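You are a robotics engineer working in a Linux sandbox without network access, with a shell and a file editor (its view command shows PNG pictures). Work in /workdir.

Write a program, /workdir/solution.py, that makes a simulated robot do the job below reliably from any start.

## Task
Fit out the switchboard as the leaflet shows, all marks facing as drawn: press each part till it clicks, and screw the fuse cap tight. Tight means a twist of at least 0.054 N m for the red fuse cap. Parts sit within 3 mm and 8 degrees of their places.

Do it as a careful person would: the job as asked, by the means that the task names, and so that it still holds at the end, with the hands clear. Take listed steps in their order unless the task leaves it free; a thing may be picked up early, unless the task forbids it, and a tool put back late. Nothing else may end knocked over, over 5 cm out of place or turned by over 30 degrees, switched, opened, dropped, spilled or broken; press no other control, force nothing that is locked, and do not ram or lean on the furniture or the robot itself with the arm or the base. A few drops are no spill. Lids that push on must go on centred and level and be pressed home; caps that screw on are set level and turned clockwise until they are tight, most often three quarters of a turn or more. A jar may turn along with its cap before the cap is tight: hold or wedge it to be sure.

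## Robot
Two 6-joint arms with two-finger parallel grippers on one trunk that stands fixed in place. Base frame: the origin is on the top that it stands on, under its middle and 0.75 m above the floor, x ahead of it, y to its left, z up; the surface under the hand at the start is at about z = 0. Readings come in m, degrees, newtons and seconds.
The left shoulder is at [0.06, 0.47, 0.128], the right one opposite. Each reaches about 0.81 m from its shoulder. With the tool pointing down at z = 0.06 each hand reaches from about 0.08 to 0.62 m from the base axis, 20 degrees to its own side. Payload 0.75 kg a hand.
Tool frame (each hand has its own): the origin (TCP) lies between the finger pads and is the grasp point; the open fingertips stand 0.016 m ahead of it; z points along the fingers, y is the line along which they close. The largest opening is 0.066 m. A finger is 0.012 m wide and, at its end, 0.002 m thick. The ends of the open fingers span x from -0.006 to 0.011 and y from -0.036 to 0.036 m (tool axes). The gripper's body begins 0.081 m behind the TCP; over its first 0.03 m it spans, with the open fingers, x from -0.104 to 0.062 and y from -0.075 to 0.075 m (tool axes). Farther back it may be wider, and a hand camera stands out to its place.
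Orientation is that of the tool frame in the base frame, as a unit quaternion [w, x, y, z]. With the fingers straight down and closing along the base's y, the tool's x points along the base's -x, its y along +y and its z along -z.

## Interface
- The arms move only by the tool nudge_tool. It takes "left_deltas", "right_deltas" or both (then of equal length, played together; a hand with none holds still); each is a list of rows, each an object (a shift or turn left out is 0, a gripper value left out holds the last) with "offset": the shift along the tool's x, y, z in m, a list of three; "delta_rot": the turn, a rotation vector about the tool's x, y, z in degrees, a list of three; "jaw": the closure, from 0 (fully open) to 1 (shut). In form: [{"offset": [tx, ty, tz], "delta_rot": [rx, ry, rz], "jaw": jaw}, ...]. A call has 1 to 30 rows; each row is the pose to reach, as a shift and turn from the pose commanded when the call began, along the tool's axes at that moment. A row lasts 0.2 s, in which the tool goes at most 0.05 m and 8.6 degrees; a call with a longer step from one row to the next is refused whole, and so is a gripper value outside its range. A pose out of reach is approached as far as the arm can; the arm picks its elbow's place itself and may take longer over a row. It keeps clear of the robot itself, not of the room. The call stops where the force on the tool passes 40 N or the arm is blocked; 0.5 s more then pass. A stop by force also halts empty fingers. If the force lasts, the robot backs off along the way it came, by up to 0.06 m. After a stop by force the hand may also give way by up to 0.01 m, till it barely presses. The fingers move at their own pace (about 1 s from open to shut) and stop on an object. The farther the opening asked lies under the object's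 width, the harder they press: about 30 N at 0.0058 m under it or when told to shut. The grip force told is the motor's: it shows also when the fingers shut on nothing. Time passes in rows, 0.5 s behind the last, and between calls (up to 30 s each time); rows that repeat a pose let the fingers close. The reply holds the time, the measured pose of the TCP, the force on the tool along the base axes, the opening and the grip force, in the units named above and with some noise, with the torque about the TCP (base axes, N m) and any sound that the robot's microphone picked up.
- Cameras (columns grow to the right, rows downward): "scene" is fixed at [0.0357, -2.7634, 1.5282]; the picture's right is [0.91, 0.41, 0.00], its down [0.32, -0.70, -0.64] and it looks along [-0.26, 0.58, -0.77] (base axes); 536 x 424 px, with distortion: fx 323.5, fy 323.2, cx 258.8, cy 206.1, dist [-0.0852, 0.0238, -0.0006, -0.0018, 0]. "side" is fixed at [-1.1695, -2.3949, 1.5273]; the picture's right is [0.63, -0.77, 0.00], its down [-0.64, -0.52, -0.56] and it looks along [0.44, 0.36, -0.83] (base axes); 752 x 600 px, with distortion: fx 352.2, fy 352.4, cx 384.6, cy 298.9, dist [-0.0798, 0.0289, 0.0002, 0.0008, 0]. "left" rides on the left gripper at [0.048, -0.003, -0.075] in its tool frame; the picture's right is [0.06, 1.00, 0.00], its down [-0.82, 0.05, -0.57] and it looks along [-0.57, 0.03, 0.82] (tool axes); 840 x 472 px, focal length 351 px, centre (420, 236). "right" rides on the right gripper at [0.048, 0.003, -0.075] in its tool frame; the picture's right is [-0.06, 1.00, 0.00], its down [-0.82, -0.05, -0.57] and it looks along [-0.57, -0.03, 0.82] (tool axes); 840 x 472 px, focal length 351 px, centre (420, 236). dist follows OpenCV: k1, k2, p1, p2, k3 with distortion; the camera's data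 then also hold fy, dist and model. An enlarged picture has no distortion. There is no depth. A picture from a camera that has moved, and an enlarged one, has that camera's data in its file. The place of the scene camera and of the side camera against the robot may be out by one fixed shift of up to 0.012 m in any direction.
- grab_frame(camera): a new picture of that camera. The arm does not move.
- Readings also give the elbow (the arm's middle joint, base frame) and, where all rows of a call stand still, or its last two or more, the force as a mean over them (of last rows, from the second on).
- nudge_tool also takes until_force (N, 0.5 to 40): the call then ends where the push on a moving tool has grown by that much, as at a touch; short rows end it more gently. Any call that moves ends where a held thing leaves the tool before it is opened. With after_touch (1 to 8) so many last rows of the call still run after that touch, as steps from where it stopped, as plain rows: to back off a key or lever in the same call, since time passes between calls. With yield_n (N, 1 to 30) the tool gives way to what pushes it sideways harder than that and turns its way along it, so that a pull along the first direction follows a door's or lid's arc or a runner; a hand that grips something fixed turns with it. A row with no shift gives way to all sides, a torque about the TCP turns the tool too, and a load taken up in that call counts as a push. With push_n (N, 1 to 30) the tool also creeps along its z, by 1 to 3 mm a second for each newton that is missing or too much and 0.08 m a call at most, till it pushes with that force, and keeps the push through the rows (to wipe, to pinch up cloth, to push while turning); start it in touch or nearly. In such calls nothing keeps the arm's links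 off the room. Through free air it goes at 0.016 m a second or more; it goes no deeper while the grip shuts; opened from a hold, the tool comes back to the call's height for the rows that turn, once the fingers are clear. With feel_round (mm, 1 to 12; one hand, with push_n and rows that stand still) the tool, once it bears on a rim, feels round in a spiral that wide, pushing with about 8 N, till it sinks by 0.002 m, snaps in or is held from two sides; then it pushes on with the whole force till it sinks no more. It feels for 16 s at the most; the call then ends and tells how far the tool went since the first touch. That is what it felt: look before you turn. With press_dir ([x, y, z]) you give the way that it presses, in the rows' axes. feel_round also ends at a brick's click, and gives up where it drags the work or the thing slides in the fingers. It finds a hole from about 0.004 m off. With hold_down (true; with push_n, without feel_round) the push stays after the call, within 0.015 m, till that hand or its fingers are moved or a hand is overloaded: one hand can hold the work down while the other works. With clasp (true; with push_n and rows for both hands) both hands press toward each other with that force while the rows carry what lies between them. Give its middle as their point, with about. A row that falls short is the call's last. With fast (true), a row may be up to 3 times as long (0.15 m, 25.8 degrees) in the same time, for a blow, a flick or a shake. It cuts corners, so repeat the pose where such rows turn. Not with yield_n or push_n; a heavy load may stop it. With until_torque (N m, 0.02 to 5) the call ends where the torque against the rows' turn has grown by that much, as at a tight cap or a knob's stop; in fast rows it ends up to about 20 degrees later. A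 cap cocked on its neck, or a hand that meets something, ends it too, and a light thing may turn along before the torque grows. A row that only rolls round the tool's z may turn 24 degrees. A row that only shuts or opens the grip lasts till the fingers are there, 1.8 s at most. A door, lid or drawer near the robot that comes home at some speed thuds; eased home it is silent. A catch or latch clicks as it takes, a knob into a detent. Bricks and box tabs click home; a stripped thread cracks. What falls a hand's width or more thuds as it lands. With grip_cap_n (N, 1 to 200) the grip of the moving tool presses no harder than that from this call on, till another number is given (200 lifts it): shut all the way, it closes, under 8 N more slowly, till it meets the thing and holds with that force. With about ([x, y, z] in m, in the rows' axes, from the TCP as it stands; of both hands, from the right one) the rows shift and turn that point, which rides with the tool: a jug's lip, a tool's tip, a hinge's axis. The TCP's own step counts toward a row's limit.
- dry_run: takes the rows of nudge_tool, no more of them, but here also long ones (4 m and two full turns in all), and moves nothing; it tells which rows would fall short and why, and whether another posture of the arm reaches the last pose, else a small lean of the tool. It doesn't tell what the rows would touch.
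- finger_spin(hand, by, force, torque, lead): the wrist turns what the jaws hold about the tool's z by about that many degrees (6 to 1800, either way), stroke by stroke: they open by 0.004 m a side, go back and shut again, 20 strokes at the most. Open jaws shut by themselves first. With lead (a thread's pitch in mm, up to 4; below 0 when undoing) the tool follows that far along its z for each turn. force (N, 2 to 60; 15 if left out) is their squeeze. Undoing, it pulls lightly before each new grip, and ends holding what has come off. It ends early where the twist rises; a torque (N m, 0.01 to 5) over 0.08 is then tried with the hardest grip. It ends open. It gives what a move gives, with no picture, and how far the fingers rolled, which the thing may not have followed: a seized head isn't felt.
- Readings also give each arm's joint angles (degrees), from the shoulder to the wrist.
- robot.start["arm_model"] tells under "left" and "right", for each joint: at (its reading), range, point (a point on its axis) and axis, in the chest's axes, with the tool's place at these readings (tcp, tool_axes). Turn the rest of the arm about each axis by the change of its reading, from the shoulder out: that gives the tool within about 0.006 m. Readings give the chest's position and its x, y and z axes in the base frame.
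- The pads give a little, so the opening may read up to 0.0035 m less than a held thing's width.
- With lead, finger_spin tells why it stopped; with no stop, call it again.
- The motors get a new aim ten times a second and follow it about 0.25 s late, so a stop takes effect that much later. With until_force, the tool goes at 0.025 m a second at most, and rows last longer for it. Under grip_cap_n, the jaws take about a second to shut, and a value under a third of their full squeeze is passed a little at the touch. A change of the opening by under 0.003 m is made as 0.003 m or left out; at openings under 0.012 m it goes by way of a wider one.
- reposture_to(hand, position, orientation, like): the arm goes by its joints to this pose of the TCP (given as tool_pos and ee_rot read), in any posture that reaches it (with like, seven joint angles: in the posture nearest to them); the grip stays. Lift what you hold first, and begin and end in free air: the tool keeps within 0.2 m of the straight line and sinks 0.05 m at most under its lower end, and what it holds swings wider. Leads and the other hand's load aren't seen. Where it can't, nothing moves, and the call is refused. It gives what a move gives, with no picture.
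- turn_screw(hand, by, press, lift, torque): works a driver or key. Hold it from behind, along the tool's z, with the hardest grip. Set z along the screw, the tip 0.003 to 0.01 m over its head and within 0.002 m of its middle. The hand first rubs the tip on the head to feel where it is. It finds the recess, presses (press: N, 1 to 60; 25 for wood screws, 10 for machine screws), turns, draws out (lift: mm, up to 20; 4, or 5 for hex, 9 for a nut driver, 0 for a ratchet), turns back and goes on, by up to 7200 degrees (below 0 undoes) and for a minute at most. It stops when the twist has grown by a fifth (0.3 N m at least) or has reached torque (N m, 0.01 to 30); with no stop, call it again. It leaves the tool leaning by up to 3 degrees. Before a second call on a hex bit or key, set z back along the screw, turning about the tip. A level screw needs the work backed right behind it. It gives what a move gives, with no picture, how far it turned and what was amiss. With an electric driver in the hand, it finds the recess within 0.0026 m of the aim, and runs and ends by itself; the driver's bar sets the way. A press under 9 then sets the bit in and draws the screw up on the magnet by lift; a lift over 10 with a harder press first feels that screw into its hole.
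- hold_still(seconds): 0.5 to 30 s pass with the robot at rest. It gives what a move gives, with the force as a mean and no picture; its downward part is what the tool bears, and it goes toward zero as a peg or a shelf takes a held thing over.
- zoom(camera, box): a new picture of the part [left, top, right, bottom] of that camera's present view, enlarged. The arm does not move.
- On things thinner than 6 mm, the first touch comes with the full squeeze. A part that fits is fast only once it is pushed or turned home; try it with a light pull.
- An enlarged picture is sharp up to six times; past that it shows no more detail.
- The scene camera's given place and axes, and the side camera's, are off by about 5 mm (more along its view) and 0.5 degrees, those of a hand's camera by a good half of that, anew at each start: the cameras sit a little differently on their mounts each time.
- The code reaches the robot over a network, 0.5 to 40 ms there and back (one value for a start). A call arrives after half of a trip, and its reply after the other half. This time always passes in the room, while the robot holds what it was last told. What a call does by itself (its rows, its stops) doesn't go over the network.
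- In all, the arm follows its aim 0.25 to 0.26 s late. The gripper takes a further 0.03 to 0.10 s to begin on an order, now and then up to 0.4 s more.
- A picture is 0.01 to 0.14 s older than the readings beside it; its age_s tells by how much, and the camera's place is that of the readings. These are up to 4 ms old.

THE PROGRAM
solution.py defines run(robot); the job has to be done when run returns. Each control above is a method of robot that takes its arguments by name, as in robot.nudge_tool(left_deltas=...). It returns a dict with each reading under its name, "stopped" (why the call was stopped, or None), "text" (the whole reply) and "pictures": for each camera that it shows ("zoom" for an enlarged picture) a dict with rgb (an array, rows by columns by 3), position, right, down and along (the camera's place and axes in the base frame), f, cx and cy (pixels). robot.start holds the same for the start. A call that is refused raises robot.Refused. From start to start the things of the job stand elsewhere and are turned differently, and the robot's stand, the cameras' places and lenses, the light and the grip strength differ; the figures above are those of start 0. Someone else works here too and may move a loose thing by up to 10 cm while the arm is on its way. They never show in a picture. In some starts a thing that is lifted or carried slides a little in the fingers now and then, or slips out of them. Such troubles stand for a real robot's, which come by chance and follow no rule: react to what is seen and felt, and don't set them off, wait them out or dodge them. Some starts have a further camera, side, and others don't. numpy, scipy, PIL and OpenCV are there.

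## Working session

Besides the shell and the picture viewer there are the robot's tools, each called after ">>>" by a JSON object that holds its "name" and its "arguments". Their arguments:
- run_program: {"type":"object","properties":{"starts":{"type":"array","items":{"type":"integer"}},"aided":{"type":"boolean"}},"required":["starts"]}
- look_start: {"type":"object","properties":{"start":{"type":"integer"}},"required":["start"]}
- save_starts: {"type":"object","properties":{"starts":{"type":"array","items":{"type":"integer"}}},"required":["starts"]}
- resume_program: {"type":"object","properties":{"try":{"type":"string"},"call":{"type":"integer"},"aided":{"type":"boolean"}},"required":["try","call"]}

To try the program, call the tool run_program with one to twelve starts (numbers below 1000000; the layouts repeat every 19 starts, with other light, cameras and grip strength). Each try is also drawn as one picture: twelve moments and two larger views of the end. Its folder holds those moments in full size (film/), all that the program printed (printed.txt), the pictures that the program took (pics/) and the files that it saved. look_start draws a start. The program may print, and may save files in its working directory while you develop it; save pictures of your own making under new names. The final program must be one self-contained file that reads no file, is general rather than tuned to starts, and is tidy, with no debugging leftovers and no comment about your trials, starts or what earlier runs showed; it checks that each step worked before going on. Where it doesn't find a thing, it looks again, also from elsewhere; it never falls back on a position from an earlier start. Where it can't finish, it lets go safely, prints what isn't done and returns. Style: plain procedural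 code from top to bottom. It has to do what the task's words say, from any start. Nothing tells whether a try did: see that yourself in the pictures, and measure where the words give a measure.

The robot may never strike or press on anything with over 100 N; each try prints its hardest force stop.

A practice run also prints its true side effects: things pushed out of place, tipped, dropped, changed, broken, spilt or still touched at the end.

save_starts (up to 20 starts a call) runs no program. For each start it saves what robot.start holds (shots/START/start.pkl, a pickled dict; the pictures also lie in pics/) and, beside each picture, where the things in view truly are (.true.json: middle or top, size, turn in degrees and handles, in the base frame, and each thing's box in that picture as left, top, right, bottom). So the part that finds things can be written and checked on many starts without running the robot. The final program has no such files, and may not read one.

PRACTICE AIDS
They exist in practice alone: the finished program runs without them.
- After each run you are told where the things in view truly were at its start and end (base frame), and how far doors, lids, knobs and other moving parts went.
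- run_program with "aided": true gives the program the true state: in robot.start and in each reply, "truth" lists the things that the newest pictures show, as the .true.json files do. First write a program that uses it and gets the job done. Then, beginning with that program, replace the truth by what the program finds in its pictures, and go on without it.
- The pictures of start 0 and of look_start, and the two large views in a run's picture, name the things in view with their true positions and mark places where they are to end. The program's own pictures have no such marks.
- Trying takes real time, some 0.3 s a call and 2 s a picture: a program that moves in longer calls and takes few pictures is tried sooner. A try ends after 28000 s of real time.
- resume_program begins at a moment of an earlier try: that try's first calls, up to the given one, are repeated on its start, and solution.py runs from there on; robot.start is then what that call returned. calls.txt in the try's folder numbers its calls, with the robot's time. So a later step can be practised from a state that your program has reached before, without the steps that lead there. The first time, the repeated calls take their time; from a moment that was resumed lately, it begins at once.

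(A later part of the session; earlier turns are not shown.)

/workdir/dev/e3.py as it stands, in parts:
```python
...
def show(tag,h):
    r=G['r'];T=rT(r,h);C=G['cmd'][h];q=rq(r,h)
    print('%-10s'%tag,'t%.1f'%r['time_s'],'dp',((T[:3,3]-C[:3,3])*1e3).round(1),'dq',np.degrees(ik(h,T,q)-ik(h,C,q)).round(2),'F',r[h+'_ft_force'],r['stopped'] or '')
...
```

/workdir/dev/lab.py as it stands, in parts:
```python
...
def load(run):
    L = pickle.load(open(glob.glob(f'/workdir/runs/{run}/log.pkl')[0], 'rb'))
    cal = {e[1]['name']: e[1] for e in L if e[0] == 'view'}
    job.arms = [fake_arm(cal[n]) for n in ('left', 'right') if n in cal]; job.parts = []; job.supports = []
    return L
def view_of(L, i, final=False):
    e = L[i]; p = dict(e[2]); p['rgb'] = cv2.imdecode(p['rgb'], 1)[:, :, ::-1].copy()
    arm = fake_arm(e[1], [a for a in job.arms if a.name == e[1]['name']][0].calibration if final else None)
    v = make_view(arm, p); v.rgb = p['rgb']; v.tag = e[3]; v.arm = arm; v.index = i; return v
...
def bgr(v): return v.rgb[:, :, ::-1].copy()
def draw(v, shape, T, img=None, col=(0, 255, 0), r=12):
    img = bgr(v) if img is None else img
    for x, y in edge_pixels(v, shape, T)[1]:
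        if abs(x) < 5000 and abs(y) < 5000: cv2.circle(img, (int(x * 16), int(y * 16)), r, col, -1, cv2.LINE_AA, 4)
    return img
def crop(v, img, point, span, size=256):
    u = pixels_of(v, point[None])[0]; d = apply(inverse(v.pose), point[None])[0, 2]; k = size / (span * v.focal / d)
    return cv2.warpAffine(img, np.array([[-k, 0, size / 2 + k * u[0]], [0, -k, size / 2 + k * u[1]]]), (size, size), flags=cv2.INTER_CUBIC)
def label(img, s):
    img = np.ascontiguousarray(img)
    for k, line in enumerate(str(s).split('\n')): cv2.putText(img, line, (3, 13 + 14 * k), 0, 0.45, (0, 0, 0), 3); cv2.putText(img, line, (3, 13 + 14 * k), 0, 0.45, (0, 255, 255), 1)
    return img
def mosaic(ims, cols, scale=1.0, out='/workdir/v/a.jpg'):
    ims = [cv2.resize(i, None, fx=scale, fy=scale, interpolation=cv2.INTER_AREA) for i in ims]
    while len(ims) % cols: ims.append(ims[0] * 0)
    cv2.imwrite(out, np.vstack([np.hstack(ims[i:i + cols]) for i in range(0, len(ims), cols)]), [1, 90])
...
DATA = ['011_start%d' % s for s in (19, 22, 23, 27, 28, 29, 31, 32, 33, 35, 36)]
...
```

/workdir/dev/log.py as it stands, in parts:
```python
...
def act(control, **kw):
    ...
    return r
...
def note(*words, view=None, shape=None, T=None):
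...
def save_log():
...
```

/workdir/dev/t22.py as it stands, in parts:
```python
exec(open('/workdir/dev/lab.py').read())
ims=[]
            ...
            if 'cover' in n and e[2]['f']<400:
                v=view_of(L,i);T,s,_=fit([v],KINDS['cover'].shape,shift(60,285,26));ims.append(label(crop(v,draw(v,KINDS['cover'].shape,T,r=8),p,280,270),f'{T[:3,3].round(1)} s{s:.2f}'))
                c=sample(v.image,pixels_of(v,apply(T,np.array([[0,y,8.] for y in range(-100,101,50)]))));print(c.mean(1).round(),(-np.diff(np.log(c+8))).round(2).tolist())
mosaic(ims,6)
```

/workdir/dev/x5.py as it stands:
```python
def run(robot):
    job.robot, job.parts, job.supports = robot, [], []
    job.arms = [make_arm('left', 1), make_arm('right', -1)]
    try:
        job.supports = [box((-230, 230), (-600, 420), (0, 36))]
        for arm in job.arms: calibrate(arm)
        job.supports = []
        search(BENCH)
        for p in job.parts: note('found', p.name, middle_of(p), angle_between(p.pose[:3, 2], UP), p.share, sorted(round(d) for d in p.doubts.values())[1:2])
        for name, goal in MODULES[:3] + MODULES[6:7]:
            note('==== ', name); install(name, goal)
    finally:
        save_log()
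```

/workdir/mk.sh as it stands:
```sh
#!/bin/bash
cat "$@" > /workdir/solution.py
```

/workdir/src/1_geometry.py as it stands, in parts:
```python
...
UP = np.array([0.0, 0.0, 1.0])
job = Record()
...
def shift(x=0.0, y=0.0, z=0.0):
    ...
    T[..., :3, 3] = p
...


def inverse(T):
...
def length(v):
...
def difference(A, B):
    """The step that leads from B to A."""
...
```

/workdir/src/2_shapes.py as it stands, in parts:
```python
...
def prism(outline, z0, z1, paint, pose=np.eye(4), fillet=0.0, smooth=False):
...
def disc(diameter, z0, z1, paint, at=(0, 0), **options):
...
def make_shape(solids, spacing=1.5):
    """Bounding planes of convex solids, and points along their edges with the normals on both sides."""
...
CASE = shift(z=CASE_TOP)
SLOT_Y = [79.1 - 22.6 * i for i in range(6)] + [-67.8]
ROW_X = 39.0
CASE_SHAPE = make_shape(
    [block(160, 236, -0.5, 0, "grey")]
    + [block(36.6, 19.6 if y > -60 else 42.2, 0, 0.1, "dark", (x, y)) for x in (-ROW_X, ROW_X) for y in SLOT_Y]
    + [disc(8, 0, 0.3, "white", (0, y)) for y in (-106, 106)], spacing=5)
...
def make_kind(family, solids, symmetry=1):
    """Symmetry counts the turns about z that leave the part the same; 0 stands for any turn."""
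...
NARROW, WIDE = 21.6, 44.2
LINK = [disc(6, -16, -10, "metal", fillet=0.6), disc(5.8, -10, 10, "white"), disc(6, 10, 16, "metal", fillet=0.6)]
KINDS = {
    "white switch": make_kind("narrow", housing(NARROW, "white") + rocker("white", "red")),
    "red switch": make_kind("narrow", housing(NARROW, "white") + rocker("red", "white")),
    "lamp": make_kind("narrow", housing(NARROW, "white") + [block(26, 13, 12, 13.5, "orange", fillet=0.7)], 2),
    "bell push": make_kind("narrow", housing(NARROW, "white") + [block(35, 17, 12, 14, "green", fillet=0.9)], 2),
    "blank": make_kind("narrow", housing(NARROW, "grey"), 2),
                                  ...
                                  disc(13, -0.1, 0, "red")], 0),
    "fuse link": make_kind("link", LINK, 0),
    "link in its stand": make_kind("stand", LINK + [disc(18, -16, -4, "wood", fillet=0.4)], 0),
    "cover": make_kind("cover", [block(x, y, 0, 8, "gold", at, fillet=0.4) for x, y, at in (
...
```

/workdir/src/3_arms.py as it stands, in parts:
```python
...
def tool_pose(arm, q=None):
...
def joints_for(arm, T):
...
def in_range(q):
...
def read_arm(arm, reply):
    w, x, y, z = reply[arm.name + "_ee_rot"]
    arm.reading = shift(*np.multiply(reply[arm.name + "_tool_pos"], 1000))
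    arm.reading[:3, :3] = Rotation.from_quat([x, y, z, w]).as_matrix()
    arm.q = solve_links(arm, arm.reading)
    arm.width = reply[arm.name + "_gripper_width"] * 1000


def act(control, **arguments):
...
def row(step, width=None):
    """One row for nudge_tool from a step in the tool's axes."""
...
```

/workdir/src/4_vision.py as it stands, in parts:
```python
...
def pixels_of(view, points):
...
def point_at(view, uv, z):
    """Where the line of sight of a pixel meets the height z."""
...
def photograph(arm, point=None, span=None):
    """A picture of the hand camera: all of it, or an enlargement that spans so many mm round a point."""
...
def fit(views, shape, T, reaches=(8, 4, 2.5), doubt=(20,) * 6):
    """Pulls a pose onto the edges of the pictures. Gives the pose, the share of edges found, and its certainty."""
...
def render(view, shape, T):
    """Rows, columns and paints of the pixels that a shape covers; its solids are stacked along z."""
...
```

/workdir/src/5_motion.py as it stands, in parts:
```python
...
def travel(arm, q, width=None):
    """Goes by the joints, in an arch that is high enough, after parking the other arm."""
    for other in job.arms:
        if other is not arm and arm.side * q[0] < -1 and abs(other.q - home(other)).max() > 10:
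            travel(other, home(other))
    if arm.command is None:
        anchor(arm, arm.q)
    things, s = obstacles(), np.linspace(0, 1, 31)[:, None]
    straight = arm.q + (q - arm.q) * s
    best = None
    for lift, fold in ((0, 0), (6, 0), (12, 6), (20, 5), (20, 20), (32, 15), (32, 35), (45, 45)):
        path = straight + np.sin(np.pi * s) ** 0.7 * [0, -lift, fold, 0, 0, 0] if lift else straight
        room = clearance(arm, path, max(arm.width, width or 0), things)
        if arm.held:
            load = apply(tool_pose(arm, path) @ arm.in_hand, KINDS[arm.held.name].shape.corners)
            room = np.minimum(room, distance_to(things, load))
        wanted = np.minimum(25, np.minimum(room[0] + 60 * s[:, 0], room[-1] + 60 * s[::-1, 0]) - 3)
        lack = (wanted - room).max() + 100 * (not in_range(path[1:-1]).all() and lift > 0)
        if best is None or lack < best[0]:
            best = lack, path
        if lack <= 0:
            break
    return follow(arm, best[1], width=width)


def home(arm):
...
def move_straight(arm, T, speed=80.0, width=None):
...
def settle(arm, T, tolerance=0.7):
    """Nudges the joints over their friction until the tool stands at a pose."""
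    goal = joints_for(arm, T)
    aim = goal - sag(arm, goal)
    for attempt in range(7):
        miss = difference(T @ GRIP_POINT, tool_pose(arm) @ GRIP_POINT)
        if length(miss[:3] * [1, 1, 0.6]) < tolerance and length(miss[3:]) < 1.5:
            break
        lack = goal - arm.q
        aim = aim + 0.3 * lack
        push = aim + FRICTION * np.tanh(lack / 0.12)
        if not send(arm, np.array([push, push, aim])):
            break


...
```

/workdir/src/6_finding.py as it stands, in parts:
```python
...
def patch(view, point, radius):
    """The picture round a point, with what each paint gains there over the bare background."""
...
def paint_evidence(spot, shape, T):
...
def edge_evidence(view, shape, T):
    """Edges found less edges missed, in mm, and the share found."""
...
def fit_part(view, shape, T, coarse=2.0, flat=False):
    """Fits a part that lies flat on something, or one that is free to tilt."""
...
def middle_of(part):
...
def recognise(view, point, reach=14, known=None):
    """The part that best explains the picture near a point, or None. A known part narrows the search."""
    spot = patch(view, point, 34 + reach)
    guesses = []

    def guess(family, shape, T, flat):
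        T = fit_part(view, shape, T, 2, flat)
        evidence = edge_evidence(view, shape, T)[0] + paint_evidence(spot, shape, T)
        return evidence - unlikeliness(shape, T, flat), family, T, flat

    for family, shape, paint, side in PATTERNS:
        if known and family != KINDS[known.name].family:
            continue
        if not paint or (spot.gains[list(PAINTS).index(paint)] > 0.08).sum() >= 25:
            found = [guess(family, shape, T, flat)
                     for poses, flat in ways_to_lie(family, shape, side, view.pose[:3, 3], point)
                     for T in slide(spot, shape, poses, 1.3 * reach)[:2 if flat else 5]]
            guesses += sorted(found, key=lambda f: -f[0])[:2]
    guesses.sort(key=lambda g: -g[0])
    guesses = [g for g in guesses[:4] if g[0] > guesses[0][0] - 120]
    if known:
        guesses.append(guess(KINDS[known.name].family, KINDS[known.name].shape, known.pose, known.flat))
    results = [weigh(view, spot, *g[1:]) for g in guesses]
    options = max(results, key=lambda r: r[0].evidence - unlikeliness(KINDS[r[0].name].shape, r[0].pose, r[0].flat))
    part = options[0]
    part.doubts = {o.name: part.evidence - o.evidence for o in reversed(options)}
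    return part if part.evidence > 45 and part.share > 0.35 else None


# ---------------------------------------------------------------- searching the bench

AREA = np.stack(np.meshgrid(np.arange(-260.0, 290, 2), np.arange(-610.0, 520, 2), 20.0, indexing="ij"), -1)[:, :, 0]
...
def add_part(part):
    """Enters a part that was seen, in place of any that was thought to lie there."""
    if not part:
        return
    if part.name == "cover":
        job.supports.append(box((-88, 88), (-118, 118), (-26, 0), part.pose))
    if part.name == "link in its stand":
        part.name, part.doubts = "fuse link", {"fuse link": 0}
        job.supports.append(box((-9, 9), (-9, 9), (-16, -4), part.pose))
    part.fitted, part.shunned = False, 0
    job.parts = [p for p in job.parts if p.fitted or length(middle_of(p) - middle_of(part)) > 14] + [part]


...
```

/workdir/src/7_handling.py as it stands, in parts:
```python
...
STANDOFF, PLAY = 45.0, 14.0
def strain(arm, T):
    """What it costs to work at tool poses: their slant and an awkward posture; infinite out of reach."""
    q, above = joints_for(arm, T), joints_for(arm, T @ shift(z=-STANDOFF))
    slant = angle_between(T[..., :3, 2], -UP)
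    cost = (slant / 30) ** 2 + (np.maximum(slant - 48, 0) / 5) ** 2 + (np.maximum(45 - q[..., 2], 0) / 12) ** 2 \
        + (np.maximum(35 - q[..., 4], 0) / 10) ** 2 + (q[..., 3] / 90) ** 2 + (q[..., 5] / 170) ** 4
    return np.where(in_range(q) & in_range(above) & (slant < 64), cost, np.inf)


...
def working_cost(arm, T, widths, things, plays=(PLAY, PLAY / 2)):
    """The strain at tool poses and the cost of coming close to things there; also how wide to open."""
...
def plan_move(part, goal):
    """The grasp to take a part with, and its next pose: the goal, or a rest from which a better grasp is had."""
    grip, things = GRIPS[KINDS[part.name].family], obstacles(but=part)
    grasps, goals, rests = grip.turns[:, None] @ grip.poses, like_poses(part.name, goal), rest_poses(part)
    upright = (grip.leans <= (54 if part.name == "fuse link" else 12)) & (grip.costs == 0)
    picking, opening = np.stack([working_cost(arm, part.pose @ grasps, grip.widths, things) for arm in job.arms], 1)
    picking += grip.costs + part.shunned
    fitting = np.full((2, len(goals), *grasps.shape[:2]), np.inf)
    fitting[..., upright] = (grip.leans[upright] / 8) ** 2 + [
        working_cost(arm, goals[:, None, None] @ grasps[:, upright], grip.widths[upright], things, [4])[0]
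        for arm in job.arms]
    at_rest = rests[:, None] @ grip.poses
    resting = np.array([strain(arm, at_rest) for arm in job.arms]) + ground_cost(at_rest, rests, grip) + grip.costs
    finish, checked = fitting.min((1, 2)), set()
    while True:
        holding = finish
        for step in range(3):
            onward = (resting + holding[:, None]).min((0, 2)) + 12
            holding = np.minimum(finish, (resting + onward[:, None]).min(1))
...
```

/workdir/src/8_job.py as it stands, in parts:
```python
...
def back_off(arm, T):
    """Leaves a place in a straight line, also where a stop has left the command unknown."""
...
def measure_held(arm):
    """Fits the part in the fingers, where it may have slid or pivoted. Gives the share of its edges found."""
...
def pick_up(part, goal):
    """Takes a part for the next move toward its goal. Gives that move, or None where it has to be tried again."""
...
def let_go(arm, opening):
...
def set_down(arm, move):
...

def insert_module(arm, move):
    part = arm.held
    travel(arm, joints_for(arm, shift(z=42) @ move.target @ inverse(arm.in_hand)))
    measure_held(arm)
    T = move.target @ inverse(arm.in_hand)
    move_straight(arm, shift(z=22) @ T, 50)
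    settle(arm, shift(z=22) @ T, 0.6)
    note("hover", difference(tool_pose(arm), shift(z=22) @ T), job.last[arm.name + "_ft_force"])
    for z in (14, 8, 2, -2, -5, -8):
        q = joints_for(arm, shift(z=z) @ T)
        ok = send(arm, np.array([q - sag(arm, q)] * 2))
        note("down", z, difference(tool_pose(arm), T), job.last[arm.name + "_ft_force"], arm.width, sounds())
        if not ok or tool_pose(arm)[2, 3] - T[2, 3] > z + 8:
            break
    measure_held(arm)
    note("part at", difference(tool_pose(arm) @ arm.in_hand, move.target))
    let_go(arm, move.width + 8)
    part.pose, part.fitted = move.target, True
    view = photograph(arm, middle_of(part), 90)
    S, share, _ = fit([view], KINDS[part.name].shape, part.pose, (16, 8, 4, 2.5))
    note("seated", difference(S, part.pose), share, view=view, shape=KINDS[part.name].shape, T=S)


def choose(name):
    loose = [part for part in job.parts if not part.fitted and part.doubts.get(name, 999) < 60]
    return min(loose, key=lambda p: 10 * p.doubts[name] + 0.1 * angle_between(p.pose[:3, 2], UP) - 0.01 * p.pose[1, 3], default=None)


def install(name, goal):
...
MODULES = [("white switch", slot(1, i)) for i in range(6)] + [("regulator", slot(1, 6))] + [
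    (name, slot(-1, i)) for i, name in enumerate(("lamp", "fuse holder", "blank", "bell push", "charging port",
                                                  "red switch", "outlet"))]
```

```bash
cd /workdir && python3 - <<'E'
s=open('src/2_shapes.py').read()
s=s.replace('''LINK = [disc(6, -16, -10, "metal", fillet=0.6), disc(5.8, -10, 10, "white"), disc(6, 10, 16, "metal", fillet=0.6)]
''','')
s=s.replace('''make_kind("link", LINK, 0),''','''make_kind("link", [disc(6, -16, -10, "metal", fillet=0.6), disc(5.8, -10, 10, "white"),
                                    disc(6, 10, 16, "metal", fillet=0.6)], 0),''')
s=s.replace('''LINK + [disc(18, -16, -4, "wood", fillet=0.4)], 0),''','''[disc(18, -16, -4, "wood", fillet=0.4), disc(5.8, -4, 10, "white"),
                                             disc(6, 10, 16, "metal", fillet=0.6)], 0),''')
open('src/2_shapes.py','w').write(s)
E
cat > dev/t23.py <<'E'
exec(open('/workdir/dev/lab.py').read())
ims=[];sh=KINDS['link in its stand'].shape
for run in DATA[:6]:
    L=load(run);out=[]
    for i,e in enumerate(L):
        if e[0]=='view' and isinstance(e[3],tuple) and 'link' in e[3][1][0] and e[2]['f']>400:
            v=view_of(L,i);p=e[3][1][1];spot=patch(v,p,50);T=fit_part(v,sh,shift(*p),2,True);r=recognise(v,point_at(v,pixels_of(v,p[None])[0],20),18)
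            ims.append(label(crop(v,draw(v,sh,T,r=10),p,50,250),f'{T[:3,3].round(1)}\np{paint_evidence(spot,sh,T):.0f} e{edge_evidence(v,sh,T)[0]:.0f} s{edge_evidence(v,sh,T)[1]:.2f}\n{r and (r.name[:6],round(r.evidence))}'))
mosaic(ims,6)
E
python3 dev/t23.py
```

```text
(no output)
```

View /workdir/v/a.jpg

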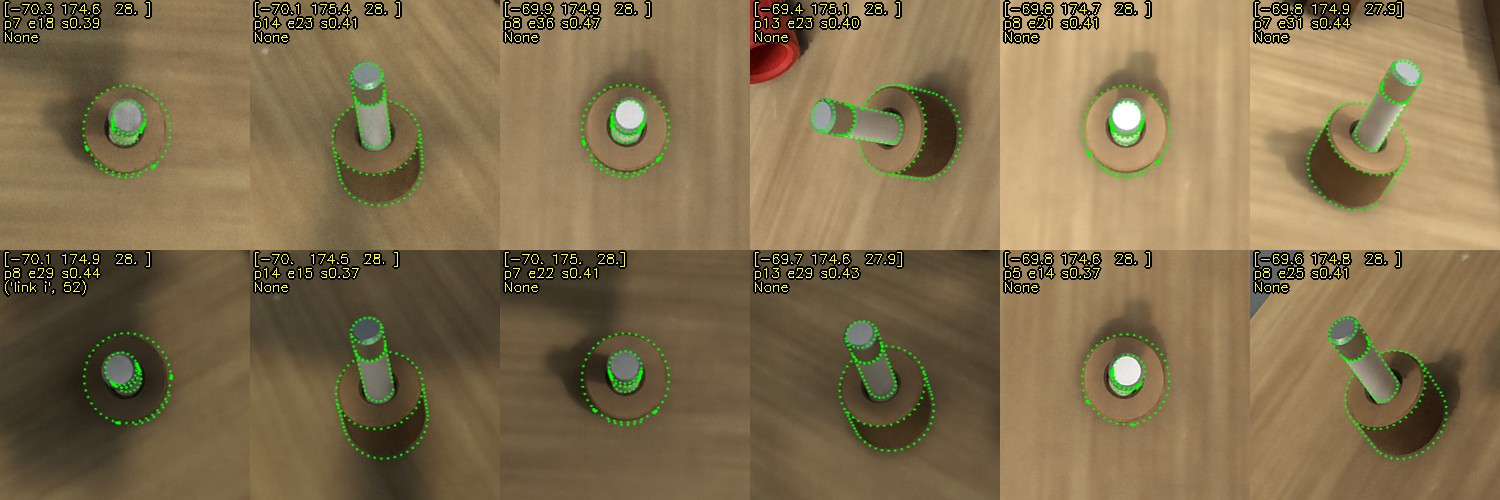

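```bash
cd /workdir && python3 - <<'E'
s=open('src/2_shapes.py').read()
s=s.replace('''[disc(18, -16, -4, "wood", fillet=0.4), disc(5.8, -4, 10, "white"),
                                             disc(6, 10, 16, "metal", fillet=0.6)], 0),''','''[disc(17, -16, -4, "wood", fillet=0.4), disc(7.6, -4, -3.9, "black"),
                                             disc(5.8, -4, 10, "white"), disc(6, 10, 16, "metal", fillet=0.6)], 0),''')
open('src/2_shapes.py','w').write(s)
s=open('src/6_finding.py').read()
s=s.replace('''        if known and family != KINDS[known.name].family:
''','''        if known and family.replace("stand", "link") != KINDS[known.name].family:
''')
s=s.replace('''    part = options[0]
    part.doubts = {o.name: part.evidence - o.evidence for o in reversed(options)}
    return part if part.evidence > 45 and part.share > 0.35 else None
''','''    part = options[0]
    part.in_stand = part.name == "link in its stand"
    if part.in_stand:
        part.name = "fuse link"
    part.doubts = {o.name: part.evidence - o.evidence for o in reversed(options)}
    return part if part.evidence > (15 if part.name == "fuse link" else 45) and part.share > 0.33 else None
''')
s=s.replace('''    if part.name == "link in its stand":
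        part.name, part.doubts = "fuse link", {"fuse link": 0}
''','''    if part.name == "fuse link" and part.in_stand:
''')
open('src/6_finding.py','w').write(s)
s=open('src/7_handling.py').read()
s=s.replace('''    q, above = joints_for(arm, T), joints_for(arm, T @ shift(z=-STANDOFF))
''','''    q, behind, above = (joints_for(arm, P) for P in (T, T @ shift(z=-STANDOFF), shift(z=STANDOFF + 8) @ T))
''').replace("in_range(q) & in_range(above) &","in_range(q) & in_range(behind) & in_range(above) &")
s=s.replace('''(grip.leans[upright] / 8) ** 2 + [
        working_cost(arm, goals[:, None, None] @ grasps[:, upright], grip.widths[upright], things, [4])[0]
        for arm in job.arms]''','''(grip.leans[upright] / 8) ** 2 + np.array([
        2 * working_cost(arm, goals[:, None, None] @ grasps[:, upright], grip.widths[upright], things, [4])[0]
        for arm in job.arms])''')
open('src/7_handling.py','w').write(s)
s=open('src/3_arms.py').read()
s=s.replace('''    arm.width = reply[arm.name + "_gripper_width"] * 1000
''','''    arm.width = reply[arm.name + "_gripper_width"] * 1000
    arm.force = np.array(reply[arm.name + "_ft_force"])
''')
open('src/3_arms.py','w').write(s)
s=open('src/5_motion.py').read()
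s=s.replace('''        if length(miss[:3] * [1, 1, 0.6]) < tolerance and length(miss[3:]) < 1.5:
''','''        if length(miss[:3] * [1, 1, 0.5]) < tolerance and length(miss[3:]) < 1.5 or arm.force[2] > 7:
''')
s=s.replace('''    for other in job.arms:
        if other is not arm and arm.side''','''    if np.isnan(q).any():
        return False
    for other in job.arms:
        if other is not arm and arm.side''')
open('src/5_motion.py','w').write(s)
s=open('src/8_job.py').read()
a=s.index('def insert_module(');b=s.index('def choose(')
s=s[:a]+'''def press(arm, force, seconds, **options):
    """Pushes straight down with a force."""
    down = tool_pose(arm)[:3, :3].T @ -UP
    reply = act("nudge_tool", **{arm.name + "_deltas": [row(np.eye(4))] * round(5 * seconds)}, push_n=force,
                press_dir=down.tolist(), **options)
    arm.command = None
    return reply


def insert_module(arm, move):
    part = arm.held
    travel(arm, joints_for(arm, shift(z=42) @ move.target @ inverse(arm.in_hand)))
    measure_held(arm)
    T = move.target @ inverse(arm.in_hand)
    move_straight(arm, shift(z=21.5) @ T, 50)
    settle(arm, shift(z=21.5) @ T, 0.7)
    note("hover", difference(tool_pose(arm), shift(z=21.5) @ T), arm.force, arm.q)
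    move_straight(arm, shift(z=6) @ T, 25)
    note("down", difference(tool_pose(arm), T), arm.force)
    if tool_pose(arm)[2, 3] - T[2, 3] > 15:
        press(arm, 10, 1, feel_round=3)
        note("felt", difference(tool_pose(arm), T), arm.force)
    for force in (6, 12, 18, 25):
        press(arm, force, 2)
        note("pushed", force, difference(tool_pose(arm), T), arm.force, arm.width)
        if "click" in job.last["text"]:
            break
    let_go(arm, move.width + 8)
    part.pose, part.fitted = move.target, True
    view = photograph(arm, middle_of(part), 90)
    S, share, _ = max((fit([view], KINDS[part.name].shape, shift(z=z) @ part.pose, (8, 4, 2.5), (1, 1, 5, 3, 3, 1)) for z in (0, 2, 5, 8, 11, 14, 17)), key=lambda f: f[1])
    note("seated", difference(S, part.pose), share, view=view, shape=KINDS[part.name].shape, T=S)


'''+s[b:]
open('src/8_job.py','w').write(s)
s=open('dev/log.py').read()
s+='''def checkpoint(label=''):
    note('checkpoint', label)
    pickle.dump({k: v for k, v in vars(job).items() if k not in ('robot', 'last')}, open('state_%d.pkl' % job.calls, 'wb'))
def restore(robot, path):
    vars(job).update(pickle.load(open(path, 'rb'))); job.robot = robot; job.last = robot.start
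'''
open('dev/log.py','w').write(s)
s=open('dev/x5.py').read()
s=s.replace("MODULES[:3] + MODULES[6:7]:","MODULES:").replace("note('==== ', name); install(name, goal)","checkpoint('==== ' + name); install(name, goal)\n        checkpoint('end')")
open('dev/x5.py','w').write(s)
E
python3 dev/t23.py; ./mk.sh src/[1-8]*.py dev/log.py dev/x5.py; python3 -c "import solution"
```

```text
(no output)
```

>>> {"name": "run_program", "arguments": {"starts": [0,3]}}

```text
start 0: the program crashed; ended at 1060 s after 508 calls; force stops 0; side effects: none; picture: runs/015_start0/film.png
truly, at the start (base frame, m): ceramic fuse link middle [0.264, 0.185, 0.028], turned -90.0 degrees; white switch middle [0.483, -0.247, 0.023], turned -61.0 degrees; white switch middle [0.38, -0.336, 0.023], turned 68.0 degrees; white switch middle [0.456, -0.447, 0.018], turned -107.0 degrees; white switch middle [0.292, -0.426, 0.023], turned -15.0 degrees; white switch middle [0.417, -0.149, 0.023], turned 34.0 degrees; white switch middle [0.539, -0.312, 0.011], turned 2.0 degrees; fan regulator middle [0.479, 0.06, 0.032], turned -88.0 degrees; orange pilot lamp middle [0.208, -0.245, 0.023], turned -143.0 degrees; black fuse holder middle [0.53, -0.399, 0.017], turned 0.0 degrees; grey blank middle [0.316, -0.227, 0.023], turned 36.0 degrees; green bell push middle [0.188, -0.367, 0.018], turned -165.0 degrees; blue charging port middle [0.394, -0.231, 0.023], turned -176.0 degrees; red switch middle [0.352, -0.161, 0.023], turned 154.0 degrees; three-pin outlet middle [0.462, -0.01, 0.027], turned 155.0 degrees; gold cover frame middle [0.394, 0.295, 0.03], turned -90.0 degrees
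truly, at the end (base frame, m): ceramic fuse link middle [0.264, 0.185, 0.028], turned -90.0 degrees; white switch middle [0.374, 0.043, 0.056], turned -89.0 degrees; white switch middle [0.373, -0.058, 0.061], turned 90.0 degrees; white switch middle [0.456, -0.447, 0.018], turned -107.0 degrees; white switch middle [0.372, -0.03, 0.069], turned -107.0 degrees; white switch middle [0.379, 0.015, 0.067], turned -113.0 degrees; white switch middle [0.475, 0.052, 0.023], turned 139.0 degrees; fan regulator middle [0.373, 0.086, 0.076], turned 93.0 degrees; grey blank middle [0.297, 0.043, 0.053], turned 90.0 degrees; green bell push middle [0.188, -0.367, 0.018], turned -165.0 degrees; blue charging port middle [0.394, -0.231, 0.023], turned -176.0 degrees; red switch middle [0.352, -0.161, 0.023], turned 154.0 degrees; three-pin outlet middle [0.462, -0.01, 0.027], turned 155.0 degrees; gold cover frame middle [0.394, 0.295, 0.03], turned -90.0 degrees; red fuse cap middle [0.272, 0.355, 0.022], turned 112.0 degrees; new armature middle [0.219, -0.71, 0.078], turned -90.0 degrees
Traceback (most recent call last):
  File "solution.py", line 1356, in run
    checkpoint('==== ' + name); install(name, goal)
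                                ~~~~~~~^^^^^^^^^^^^
  File "solution.py", line 1301, in install
    move = pick_up(part, goal)
  File "solution.py", line 1227, in pick_up
    back_off(arm, T @ shift(z=-STANDOFF))
    ~~~~~~~~^^^^^^^^^^^^^^^^^^^^^^^^^^^^^
  File "solution.py", line 1157, in back_off
    return move_straight(arm, T)
  File "solution.py", line 638, in move_straight
    return follow(arm, path, speed, width)
  File "solution.py", line 324, in follow
    return send(arm, np.vstack([aims + drag, aims[-1] + drag[-1], aims[-1]]), width)
  File "solution.py", line 304, in send
    reply = act("nudge_tool", **{arm.name + "_deltas": rows}, **options)
  File "solution.py", line 1327, in act
    r = _act(control, **kw); job.time = r['time_s']; job.last = r; job.calls = getattr(job, 'calls', 0) + 1
  File "solution.py", line 277, in act
    reply = getattr(job.robot, control)(**arguments)
Refused: row 1 steps farther than a row can; nothing moved

start 3: the program ran to its end; ended at 1298 s after 686 calls; force stops 0; side effects: none; picture: runs/015_start3/film.png
truly, at the start (base frame, m): ceramic fuse link middle [0.264, 0.285, 0.028], turned -90.0 degrees; white switch middle [0.354, -0.288, 0.023], turned -107.0 degrees; white switch middle [0.24, -0.046, 0.023], turned 179.0 degrees; white switch middle [0.511, -0.192, 0.023], turned -12.0 degrees; white switch middle [0.343, -0.124, 0.023], turned -130.0 degrees; white switch middle [0.408, -0.08, 0.023], turned -164.0 degrees; white switch middle [0.454, -0.136, 0.023], turned 19.0 degrees; fan regulator middle [0.455, 0.123, 0.032], turned -90.0 degrees; black fuse holder middle [0.381, -0.176, 0.023], turned 89.0 degrees; green bell push middle [0.287, -0.274, 0.023], turned 97.0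 degrees; blue charging port middle [0.505, -0.272, 0.023], turned 95.0 degrees; red switch middle [0.332, -0.055, 0.023], turned 1.0 degrees; three-pin outlet middle [0.465, 0.001, 0.027], turned 179.0 degrees; gold cover frame middle [0.394, 0.395, 0.03], turned -90.0 degrees; blue regulator knob middle [0.193, 0.181, 0.014], turned 39.0 degrees; teak switchboard case middle [0.334, 0.11, 0.034], turned -90.0 degrees
truly, at the end (base frame, m): ceramic fuse link middle [0.264, 0.285, 0.028], turned -90.0 degrees; white switch middle [0.375, 0.075, 0.055], turned -90.0 degrees; white switch middle [0.375, 0.121, 0.055], turned -90.0 degrees; white switch middle [0.375, 0.143, 0.055], turned -90.0 degrees; white switch middle [0.375, 0.166, 0.055], turned -90.0 degrees; white switch middle [0.375, 0.098, 0.055], turned -90.0 degrees; white switch middle [0.375, 0.188, 0.055], turned -90.0 degrees; fan regulator middle [0.374, 0.042, 0.058], turned -90.0 degrees; black fuse holder middle [0.297, 0.166, 0.057], turned -90.0 degrees; grey blank middle [0.297, 0.143, 0.053], turned -90.0 degrees; green bell push middle [0.297, 0.121, 0.055], turned -90.0 degrees; blue charging port middle [0.297, 0.098, 0.053], turned -90.0 degrees; red switch middle [0.297, 0.075, 0.055], turned -90.0 degrees; three-pin outlet middle [0.296, 0.042, 0.053], turned -90.0 degrees; gold cover frame middle [0.394, 0.395, 0.03], turned -90.0 degrees; red fuse cap middle [0.208, 0.291, 0.021], turned -125.0 degrees
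```

```bash
cd /workdir; grep -E "hover|down \[|felt|pushed|seated|!!" runs/015_start3/notes.txt | grep -v "set down" | cut -c1-200 | head -40; echo; sed -n 17,75p runs/015_start0/notes.txt | cut -c1-170
```

```text
193 386 hover [ 0.3 -0.1 -0.4  0.1 -0.2 -0.1] [ 0.2 -0.7 -0.4] [-42.8  17.4  92.6   2.6  71.7  47. ]
194 388 down [ 0.3 -0.4 10.3  0.  -0.1 -0.2] [-0.6  0.6  7.3]
195 391 pushed 6 [ 0.3 -0.4  9.9 -0.1 -0.3 -0.2] [-0.2  0.1  6.8] 43.70
196 393 pushed 12 [ 0.2 -0.1  5.2 -0.4 -0.6 -0.1] [-5.2  3.4 14.7] 43.70
197 396    !! nudge_tool None ['heard: snap']
197 396 pushed 18 [ 0.3 -0.3  0.2 -0.8 -1.  -0.1] [-5.2  4.3 21.2] 43.70
198 398 pushed 25 [ 0.5 -0.5  0.1 -0.8 -1.2 -0.1] [-6.4  6.  24.3] 43.70
203 403 seated [ 0.6 -0.7 -0.1 -0.6 -1.3  0. ] 0.52 #212
230 450 hover [ 0.1  0.1  0.6  0.  -0.1  0.2] [ 2.  -2.  -0.9] [-45.   20.2  88.4   2.9  73.3  44.6]
231 452 down [ 0.7 -0.6  8.8 -0.1 -0.1 -0. ] [-0.2  1.4  0.1]
232 455 pushed 6 [ 0.8 -0.6  6.1 -0.3 -0.4  0. ] [-1.   1.1  8.5] 43.70
233 457 pushed 12 [ 0.5 -0.4  4.6 -0.4 -0.6  0. ] [-3.1  2.3 13.1] 43.70
234 460    !! nudge_tool None ['heard: snap']
234 460 pushed 18 [ 0.7 -0.5  0.2 -0.7 -0.8  0.1] [-4.8  3.4 20.9] 43.70
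235 462 pushed 25 [ 0.7 -0.6  0.  -0.9 -0.9  0.1] [-6.6  5.2 26.4] 43.90
240 467 seated [ 0.1 -0.   1.4  0.2 -0.1  0. ] 0.46 #254
268 525 hover [-0.2  0.4  0.4 -0.   0.  -0.1] [-1.7  2.  -1.6] [-46.8  22.8  84.1   2.6  74.8  42.9]
269 527 down [ 0.5 -0.5  9.8 -0.3 -0.3 -0.1] [-1.8  1.7  2.2]
270 530 pushed 6 [ 0.8 -0.5  6.3 -0.6 -0.6 -0.2] [-0.6  0.6  6.7] 43.70
271 532 pushed 12 [ 0.6 -0.5  4.3 -0.7 -0.8 -0.2] [-2.6  1.7 12.2] 43.70
272 535    !! nudge_tool None ['heard: snap']
272 535 pushed 18 [ 0.7 -0.3  0.1 -0.9 -0.9 -0.1] [-4.6  3.4 20.2] 43.70
273 537 pushed 25 [ 0.7 -0.5 -0.2 -1.  -1.1 -0.1] [-6.3  5.4 27.7] 43.70
278 542 seated [ 0.5 -0.1  1.5  0.5  0.2 -0.2] 0.45 #297
309 595 hover [ 0.  -0.4  0.5  0.  -0.2 -0.1] [ 0.4 -0.6  0. ] [-48.8  26.   78.9   2.6  76.6  41. ]
310 598 down [ 0.5 -0.8 10.2 -0.1 -0.2 -0.1] [-1.3  1.5  1.6]
311 600 pushed 6 [ 1.  -0.7  6.8 -0.3 -0.5 -0.1] [-2.   1.   7.5] 43.70
312 603 pushed 12 [ 1.  -0.7  4.4 -0.6 -0.5 -0.1] [-3.   1.9 12.5] 43.70
313 605    !! nudge_tool None ['heard: snap']
313 605 pushed 18 [ 0.7 -0.7 -0.  -0.8 -0.8 -0. ] [-5.   4.9 20.4] 43.70
314 608 pushed 25 [ 0.8 -0.9 -0.3 -1.  -1.  -0. ] [-6.   6.7 25.8] 43.70
319 612 seated [ 0.7 -0.4  1.3  0.2  0.1 -0.1] 0.46 #344
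347 661 hover [-0.5  0.1 -0.2  0.1  0.   0. ] [-1.6  3.3 -1.4] [-50.4  29.3  73.4   2.1  78.7  39.3]
348 663 down [ 0.6 -0.8 10.9 -0.4 -0.5  0.1] [ 1.  -1.5  5.1]
349 665 pushed 6 [ 0.9 -0.9  7.6 -0.6 -0.6  0.1] [-0.2  0.9  6.9] 43.70
350 668 pushed 12 [ 0.7 -0.7  4.3 -1.  -0.8  0.2] [-1.6  2.1 13.2] 43.70
351 670 pushed 18 [ 0.6 -0.6  4.1 -1.3 -0.9  0.2] [-4.4  3.6 19. ] 43.70
352 673    !! nudge_tool None ['heard: snap']
352 673 pushed 25 [ 1.  -1.  -0.2 -1.6 -1.1  0.2] [-5.5  7.  26.9] 43.90
357 678 seated [ 0.9 -0.2  1.6  0.6  0.1 -0.1] 0.45 #387

112 205 found bell push [-144.6 -377.4   17.7] 97.61 0.76 [24]
112 205 found lamp [-124.3 -254.4   22.9] 84.18 0.81 [24]
112 205 checkpoint ==== white switch
112 205 plan white switch left 45.00 59.00 2.36 True [128.8  63.4  28.6]
115 215 review white switch 1.05 343.28 0.48 #114
121 230 at grasp [ 0.1 -0.6  1.4  0.1 -0.   0.1]
122 231 gripped 43.90 29.50
125 239 in hand [ -3.6  -1.2  -0.5  -0.3 -13.   -0.2] 0.16 #125
129 244 hover [ 0.5  0.2  0.5  0.1 -0.2  0.1] [ 2.6 -3.1 -0.6] [ -52.6   30.9   70.7    7.5   80.7 -138.7]
130 247 down [ 0.7 -0.6 15.8 -0.9 -0.5 -0.2] [ 1.4 -0.8  8.8]
131 264    !! nudge_tool None ['the left tool went since the first touch: [0.001, 0.0019, -0.0002]']
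131 264 felt [ 1.8  0.9 15.5 -1.4 -0.7 -1.5] [-4.7  1.2  4.2]
132 266 pushed 6 [ 3.3  1.5 15.7 -1.7 -0.7 -1.4] [-3.2 -0.1  9.3] 43.90
133 268 pushed 12 [ 3.5  1.4 15.7 -1.9 -0.9 -1.3] [-1.8 -2.6 13.2] 43.90
134 271 pushed 18 [ 4.5  1.7 15.5 -2.2 -1.2 -1.1] [-5.   1.  18.8] 43.90
135 274 pushed 25 [ 5.7  1.5 15.4 -2.8 -1.5 -1. ] [-5.3  0.3 24.4] 43.90
140 278 seated [-0.6  0.1 21.5  2.6  1.  -0.7] 0.11 #141
140 278 checkpoint ==== white switch
140 278 plan white switch right 45.00 59.00 29.52 False [  83.6 -158.8   22.2]
144 292 review white switch 0.23 535.20 0.81 #146
146 298 at grasp [ 0.2 -0.1  0.3 -0.3  0.1  0.2]
147 299 gripped 43.90 29.80
150 307 in hand [-0.6  0.5  3.3  0.3  3.8 -0.1] 0.65 #153
151 309 set down [-1.1  0.2 -0.2 -0.2  0.1  0.2] [0.0, 0.0, -0.1] 43.90
153 312 plan white switch left 45.00 59.00 1.03 True [-170.   -10.    16.7]
156 323 review white switch 2.41 154.63 0.68 #160
160 330 at grasp [-0.5  0.2 -1.   0.  -0.2 -0. ]
161 332 gripped 43.90 29.70
164 337 in hand [-0.4 -0.2  0.6 -0.1 -0.1 -0.1] 0.52 #169
165 339 hover [-2.9 -6.6 25.5 -2.3 -1.3 -0.3] [-3.4 -0.5 17.8] [-55.1  33.8  61.1   6.9  84.3  39.2]
166 342 down [ -4.9 -12.2  44.7  -3.9  -2.6  -0.9] [-6.9  4.  22.2]
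167 359    !! nudge_tool None ['the left tool went since the first touch: [-0.0016, -0.0074, -0.0054]']
167 359 felt [ -6.6 -19.4  38.8  -2.9  -1.1  -0.7] [-1.  -2.3  6.8]
168 361 pushed 6 [ -7.  -20.1  38.5  -3.   -1.   -1.2] [-1.4 -2.6  7.7] 44.00
169 364 pushed 12 [ -8.3 -25.4  32.   -3.8  -1.4  -1.6] [  3.7 -12.6  12.2] 44.00
170 366 pushed 18 [ -9.1 -27.1  29.4  -4.5  -1.7  -1.6] [  2.3 -11.9  17.1] 44.00
171 369 pushed 25 [-12.9 -30.3  16.2  -5.3  -2.1  -2. ] [ -0.3 -10.5  25.8] 43.90
176 374 seated [-0.8  0.2  1.  -0.3  0.2  0.7] 0.18 #182
176 374 checkpoint ==== white switch
176 374 plan white switch right 45.00 59.00 18.15 False [ 149.7 -257.    22.4]
179 384 review white switch 0.32 139.58 0.62 #186
186 395 at grasp [ 0.9 -0.6  1.1  0.1 -0.  -0.2]
187 396 gripped 43.90 29.40
190 403 in hand [ 0.3 -0.2 -1.4 -0.2  0.4 -0.2] 0.61 #198
197 412 set down [ 0.8 -0.4  1.  -0.1 -0.2  0. ] [-1.9, -8.8, 0.8] 43.90
199 415 plan white switch left 45.00 59.00 1.02 True [-170.   200.    16.7]
202 424 review white switch 2.02 198.15 0.70 #211
205 431 at grasp [-0.3  0.2 -0.1 -0.1  0.1  0.2]
206 432 gripped 43.90 30.10
209 437 in hand [ 0.2 -0.3 -0.   0.1  0.1  0.1] 0.50 #219
210 439 hover [ 0.4 -1.6 26.7 -2.1 -1.3  0.1] [-2.4  4.3 19.1] [-56.1  38.3  53.3   7.2  88.   37.7]
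211 443 down [ 6.2  3.4 16.9 -0.5 -0.7  0.7] [0.3 3.3 7.6]
212 451    !! nudge_tool stopped in row 5 (left hand): it sank and bears again, or is held from two sides; the commanded pose is now the measured one ['the left tool went
212 451 felt [-1.1  0.7  4.5 -2.9 -2.1  1.1] [-1.8  5.3 -4.7]
213 453 pushed 6 [-1.1  0.9  4.4 -3.2 -2.2  1.1] [-0.3  0.2  7.8] 43.90
214 456 pushed 12 [-1.2  0.9  4.3 -3.3 -2.4  1.2] [-1.9  0.8 12.5] 43.90
215 458 pushed 18 [-0.4  0.7  3.4 -3.7 -2.7  1.1] [-5.5  5.9 18.4] 43.90
216 461    !! nudge_tool None ['heard: snap']
216 461 pushed 25 [-0.4  0.  -0.1 -4.4 -3.1  1.1] [-6.2  7.6 27. ] 43.90
```

```bash
cd /workdir && sed -n 1,17p runs/015_start0/notes.txt | cut -c1-100; cat > dev/t24.py <<'E'
exec(open('/workdir/dev/lab.py').read())
L=load('015_start0');V=[view_of(L,i) for i,e in enumerate(L) if e[0]=='view' and e[4]<206 and e[2]['f']>400];ims=[]
for v in V[:8]:
    p=point_at(v,np.array([420,236]),20);r=recognise(v,p,18)
    ims.append(label(crop(v,draw(v,KINDS[r.name].shape,r.pose,r=10) if r else bgr(v),p,100,250),f'{v.index} {p.round()}\n{r and (r.name,round(r.evidence),round(float(r.share),2))}'))
mosaic(ims,4)
E
python3 dev/t24.py
```

```text
112 205 found cover [ 60.9 285.3  30.3] 0.44 0.56 []
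112 205 found fuse link [-70.1 174.8  28. ] 0.09 0.50 []
112 205 found fuse cap [-60.9 345.4  22. ] 89.95 0.52 []
112 205 found knob [-72.2 403.4  20.5] 0.03 0.70 []
112 205 found white switch [128.8  63.4  28.6] 0.18 0.41 [30]
112 205 found outlet [128.  -19.8  27.1] 0.60 0.87 [141]
112 205 found white switch [  83.6 -158.8   22.2] 84.06 0.69 [73]
112 205 found red switch [  18.7 -170.5   22.9] 84.18 0.80 [24]
112 205 found blank [ -17.1 -237.3   22.1] 84.02 0.69 [70]
112 205 found charging port [  60.4 -240.5   22.4] 84.11 0.80 [258]
112 205 found white switch [ 149.7 -257.    22.4] 84.13 0.76 [70]
112 205 found white switch [ 205.9 -321.7   10.4] 84.25 0.71 [58]
112 205 found fuse holder [ 197.4 -408.9   15.8] 72.88 0.70 [89]
112 205 found white switch [ 122.6 -456.4   17.3] 85.43 0.78 [22]
112 205 found white switch [  46.9 -346.5   22.5] 84.35 0.70 [38]
112 205 found white switch [ -40.7 -436.4   22.7] 84.24 0.75 [52]
112 205 found bell push [-144.6 -377.4   17.7] 97.61 0.76 [24]
```

View /workdir/v/a.jpg

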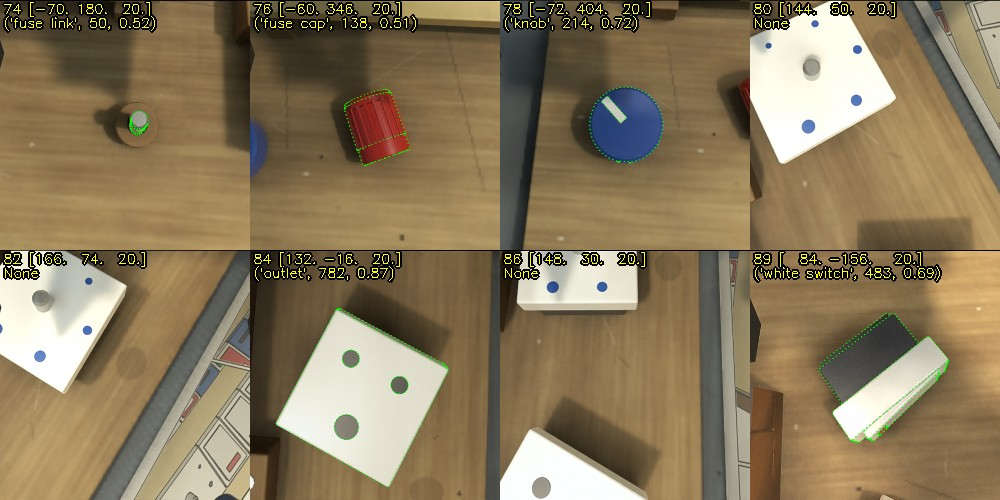

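```bash
cd /workdir
cat > dev/x6.py <<'E'
def case_as_built():
    solids = [prism(s.outline, s.z0, s.z1, s.paint, T @ s.pose, s.fillet, s.smooth)
              for T, shape in [(np.eye(4), CASE_SHAPE)] + [(p.seat, KINDS[p.name].shape) for p in job.parts if p.fitted]
              for s in shape.solids if s.z1 >= 0]
    return make_shape(solids, 4)

def locate_case(arm):
    view, shape = photograph(arm), case_as_built()
    if arm.held:
        v, u, _ = render(view, KINDS[arm.held.name].shape, tool_pose(arm) @ arm.in_hand)
        view.free[v, u] = 0
        view.free = cv2.erode(view.free, np.ones((7, 7)))
    T, share, _ = fit([view], shape, job.case, (6, 3, 2), (3, 3, 0.3, 0.1, 0.1, 1))
    note('case', difference(T, CASE), share, view=view, shape=shape, T=T)
    job.case = T
    for p in job.parts:
        if p.fitted: p.pose = T @ p.seat

def fetch(name, seat):
    for attempt in range(6):
        part = choose(name)
        move = pick_up(part, job.case @ seat)
        if move and move.final:
            move.seat = inverse(job.case) @ move.target
            return move
        if move: set_down(move.arm, move)

def line_up(move, high, low):
    arm = move.arm
    travel(arm, joints_for(arm, shift(z=high) @ job.case @ move.seat @ inverse(arm.in_hand)))
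    measure_held(arm); locate_case(arm)
    T = job.case @ move.seat @ inverse(arm.in_hand)
    move_straight(arm, shift(z=low) @ T, 40); settle(arm, shift(z=low) @ T, 0.6)
    note('hover', difference(tool_pose(arm), T), arm.force, arm.q)
    return T

def snapshot(arm, label, point=None):
    view = photograph(arm, point, 80) if point is not None else photograph(arm)
    note(label, view=view)

def done(move, lift=0):
    part = move.arm.held; let_go(move.arm, move.width + 6)
    part.seat, part.fitted, part.pose = shift(z=-lift) @ move.seat, True, job.case @ shift(z=-lift) @ move.seat

def step_cover():
    move = fetch('cover', shift(z=10)); arm = move.arm
    T = line_up(move, 18, 6.5)
    for z in (1, -2):
        move_straight(arm, shift(z=z) @ T, 20); note('down', difference(tool_pose(arm), T), arm.force); snapshot(arm, 'cover')
    done(move, 10); snapshot(arm, 'released')
    R = T.copy(); R[:3, 3] = 0
    for y in (0, 70, -70):
        P = job.case @ shift(0, y, 8) @ R @ shift(-3, 0, -16.5)
        travel(arm, joints_for(arm, shift(z=25) @ P), 8); move_straight(arm, shift(z=8) @ P)
        for force in (5, 15, 28):
            press(arm, force, 2.4); note('pressed', y, force, difference(tool_pose(arm), P), arm.force)
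        back_off(arm, shift(z=30) @ P)
    snapshot(arm, 'cover end')

def step_link():
    move = fetch('fuse link', shift(-ROW_X, SLOT_Y[1], 19)); arm = move.arm
    T = line_up(move, 36, 19)
    move_straight(arm, shift(z=6) @ T, 20); note('down', difference(tool_pose(arm), T), arm.force)
    for force in (3, 6):
        press(arm, force, 2); note('pushed', force, difference(tool_pose(arm), T), arm.force); 
    snapshot(arm, 'link in', (job.case @ move.seat)[:3, 3]); done(move); snapshot(arm, 'link', (job.case @ move.seat)[:3, 3])

def step_cap():
    move = fetch('fuse cap', shift(-ROW_X, SLOT_Y[1], 12)); arm = move.arm
    T = line_up(move, 40, 25)
    for z in (12, 4):
        move_straight(arm, shift(z=z) @ T, 20); note('down', difference(tool_pose(arm), T), arm.force)
    press(arm, 5, 2); note('pushed', difference(tool_pose(arm), T), arm.force); snapshot(arm, 'cap on', T[:3, 3])
    press(arm, 8, 1, feel_round=3); note('felt', difference(tool_pose(arm), T), arm.force); snapshot(arm, 'cap felt', T[:3, 3])
    checkpoint('before spin')
    for k in range(3):
        r = act('finger_spin', hand=arm.name, by=360, force=12, torque=0.07, lead=1.5); arm.command = None
        note('spun', difference(tool_pose(arm), T), arm.force, arm.width, r['text'][:0]); snapshot(arm, 'cap spun', T[:3, 3])
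        if r['stopped']: break
    done(move); snapshot(arm, 'cap', (job.case @ move.seat)[:3, 3])

def step_knob():
    move = fetch('knob', shift(ROW_X, SLOT_Y[6], 12)); arm = move.arm
    T = line_up(move, 32, 12)
    move_straight(arm, shift(z=3) @ T, 20); note('down', difference(tool_pose(arm), T), arm.force)
    if tool_pose(arm)[2, 3] - T[2, 3] > 7.5: press(arm, 8, 1, feel_round=3); note('felt', difference(tool_pose(arm), T), arm.force)
    for force in (6, 12, 18, 25):
        press(arm, force, 2); note('pushed', force, difference(tool_pose(arm), T), arm.force)
    done(move); snapshot(arm, 'knob', (job.case @ move.seat)[:3, 3])

def run(robot):
    restore(robot, '/workdir/runs/015_start3/state_686.pkl')
    job.case = CASE
    for p in job.parts:
        if p.fitted: p.seat = inverse(CASE) @ p.pose
    try:
        locate_case([a for a in job.arms if abs(a.q - home(a)).max() > 10][0])
        for step in (step_cover, step_link, step_cap, step_knob):
            checkpoint(step.__name__); step()
    finally:
        save_log()
E
ls runs/015_start3 | grep state | tail -20 | tr '\n' ' '; tail -2 runs/015_start3/calls.txt | cut -c1-200; ./mk.sh src/[1-8]*.py dev/log.py dev/x6.py; python3 -c "import solution"; python3 - <<'E'
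import pickle
s=pickle.load(open('/workdir/runs/015_start3/state_686.pkl','rb'));print([p.name for p in s['parts'] if not p.fitted])
E
```

```text
state_118.pkl state_203.pkl state_240.pkl state_278.pkl state_319.pkl state_357.pkl state_400.pkl state_428.pkl state_433.pkl state_468.pkl state_511.pkl state_551.pkl state_591.pkl state_645.pkl state_686.pkl 685 1298.1 s nudge_tool
686 1298.1 s zoom
['cover', 'fuse cap', 'fuse link', 'knob']
```

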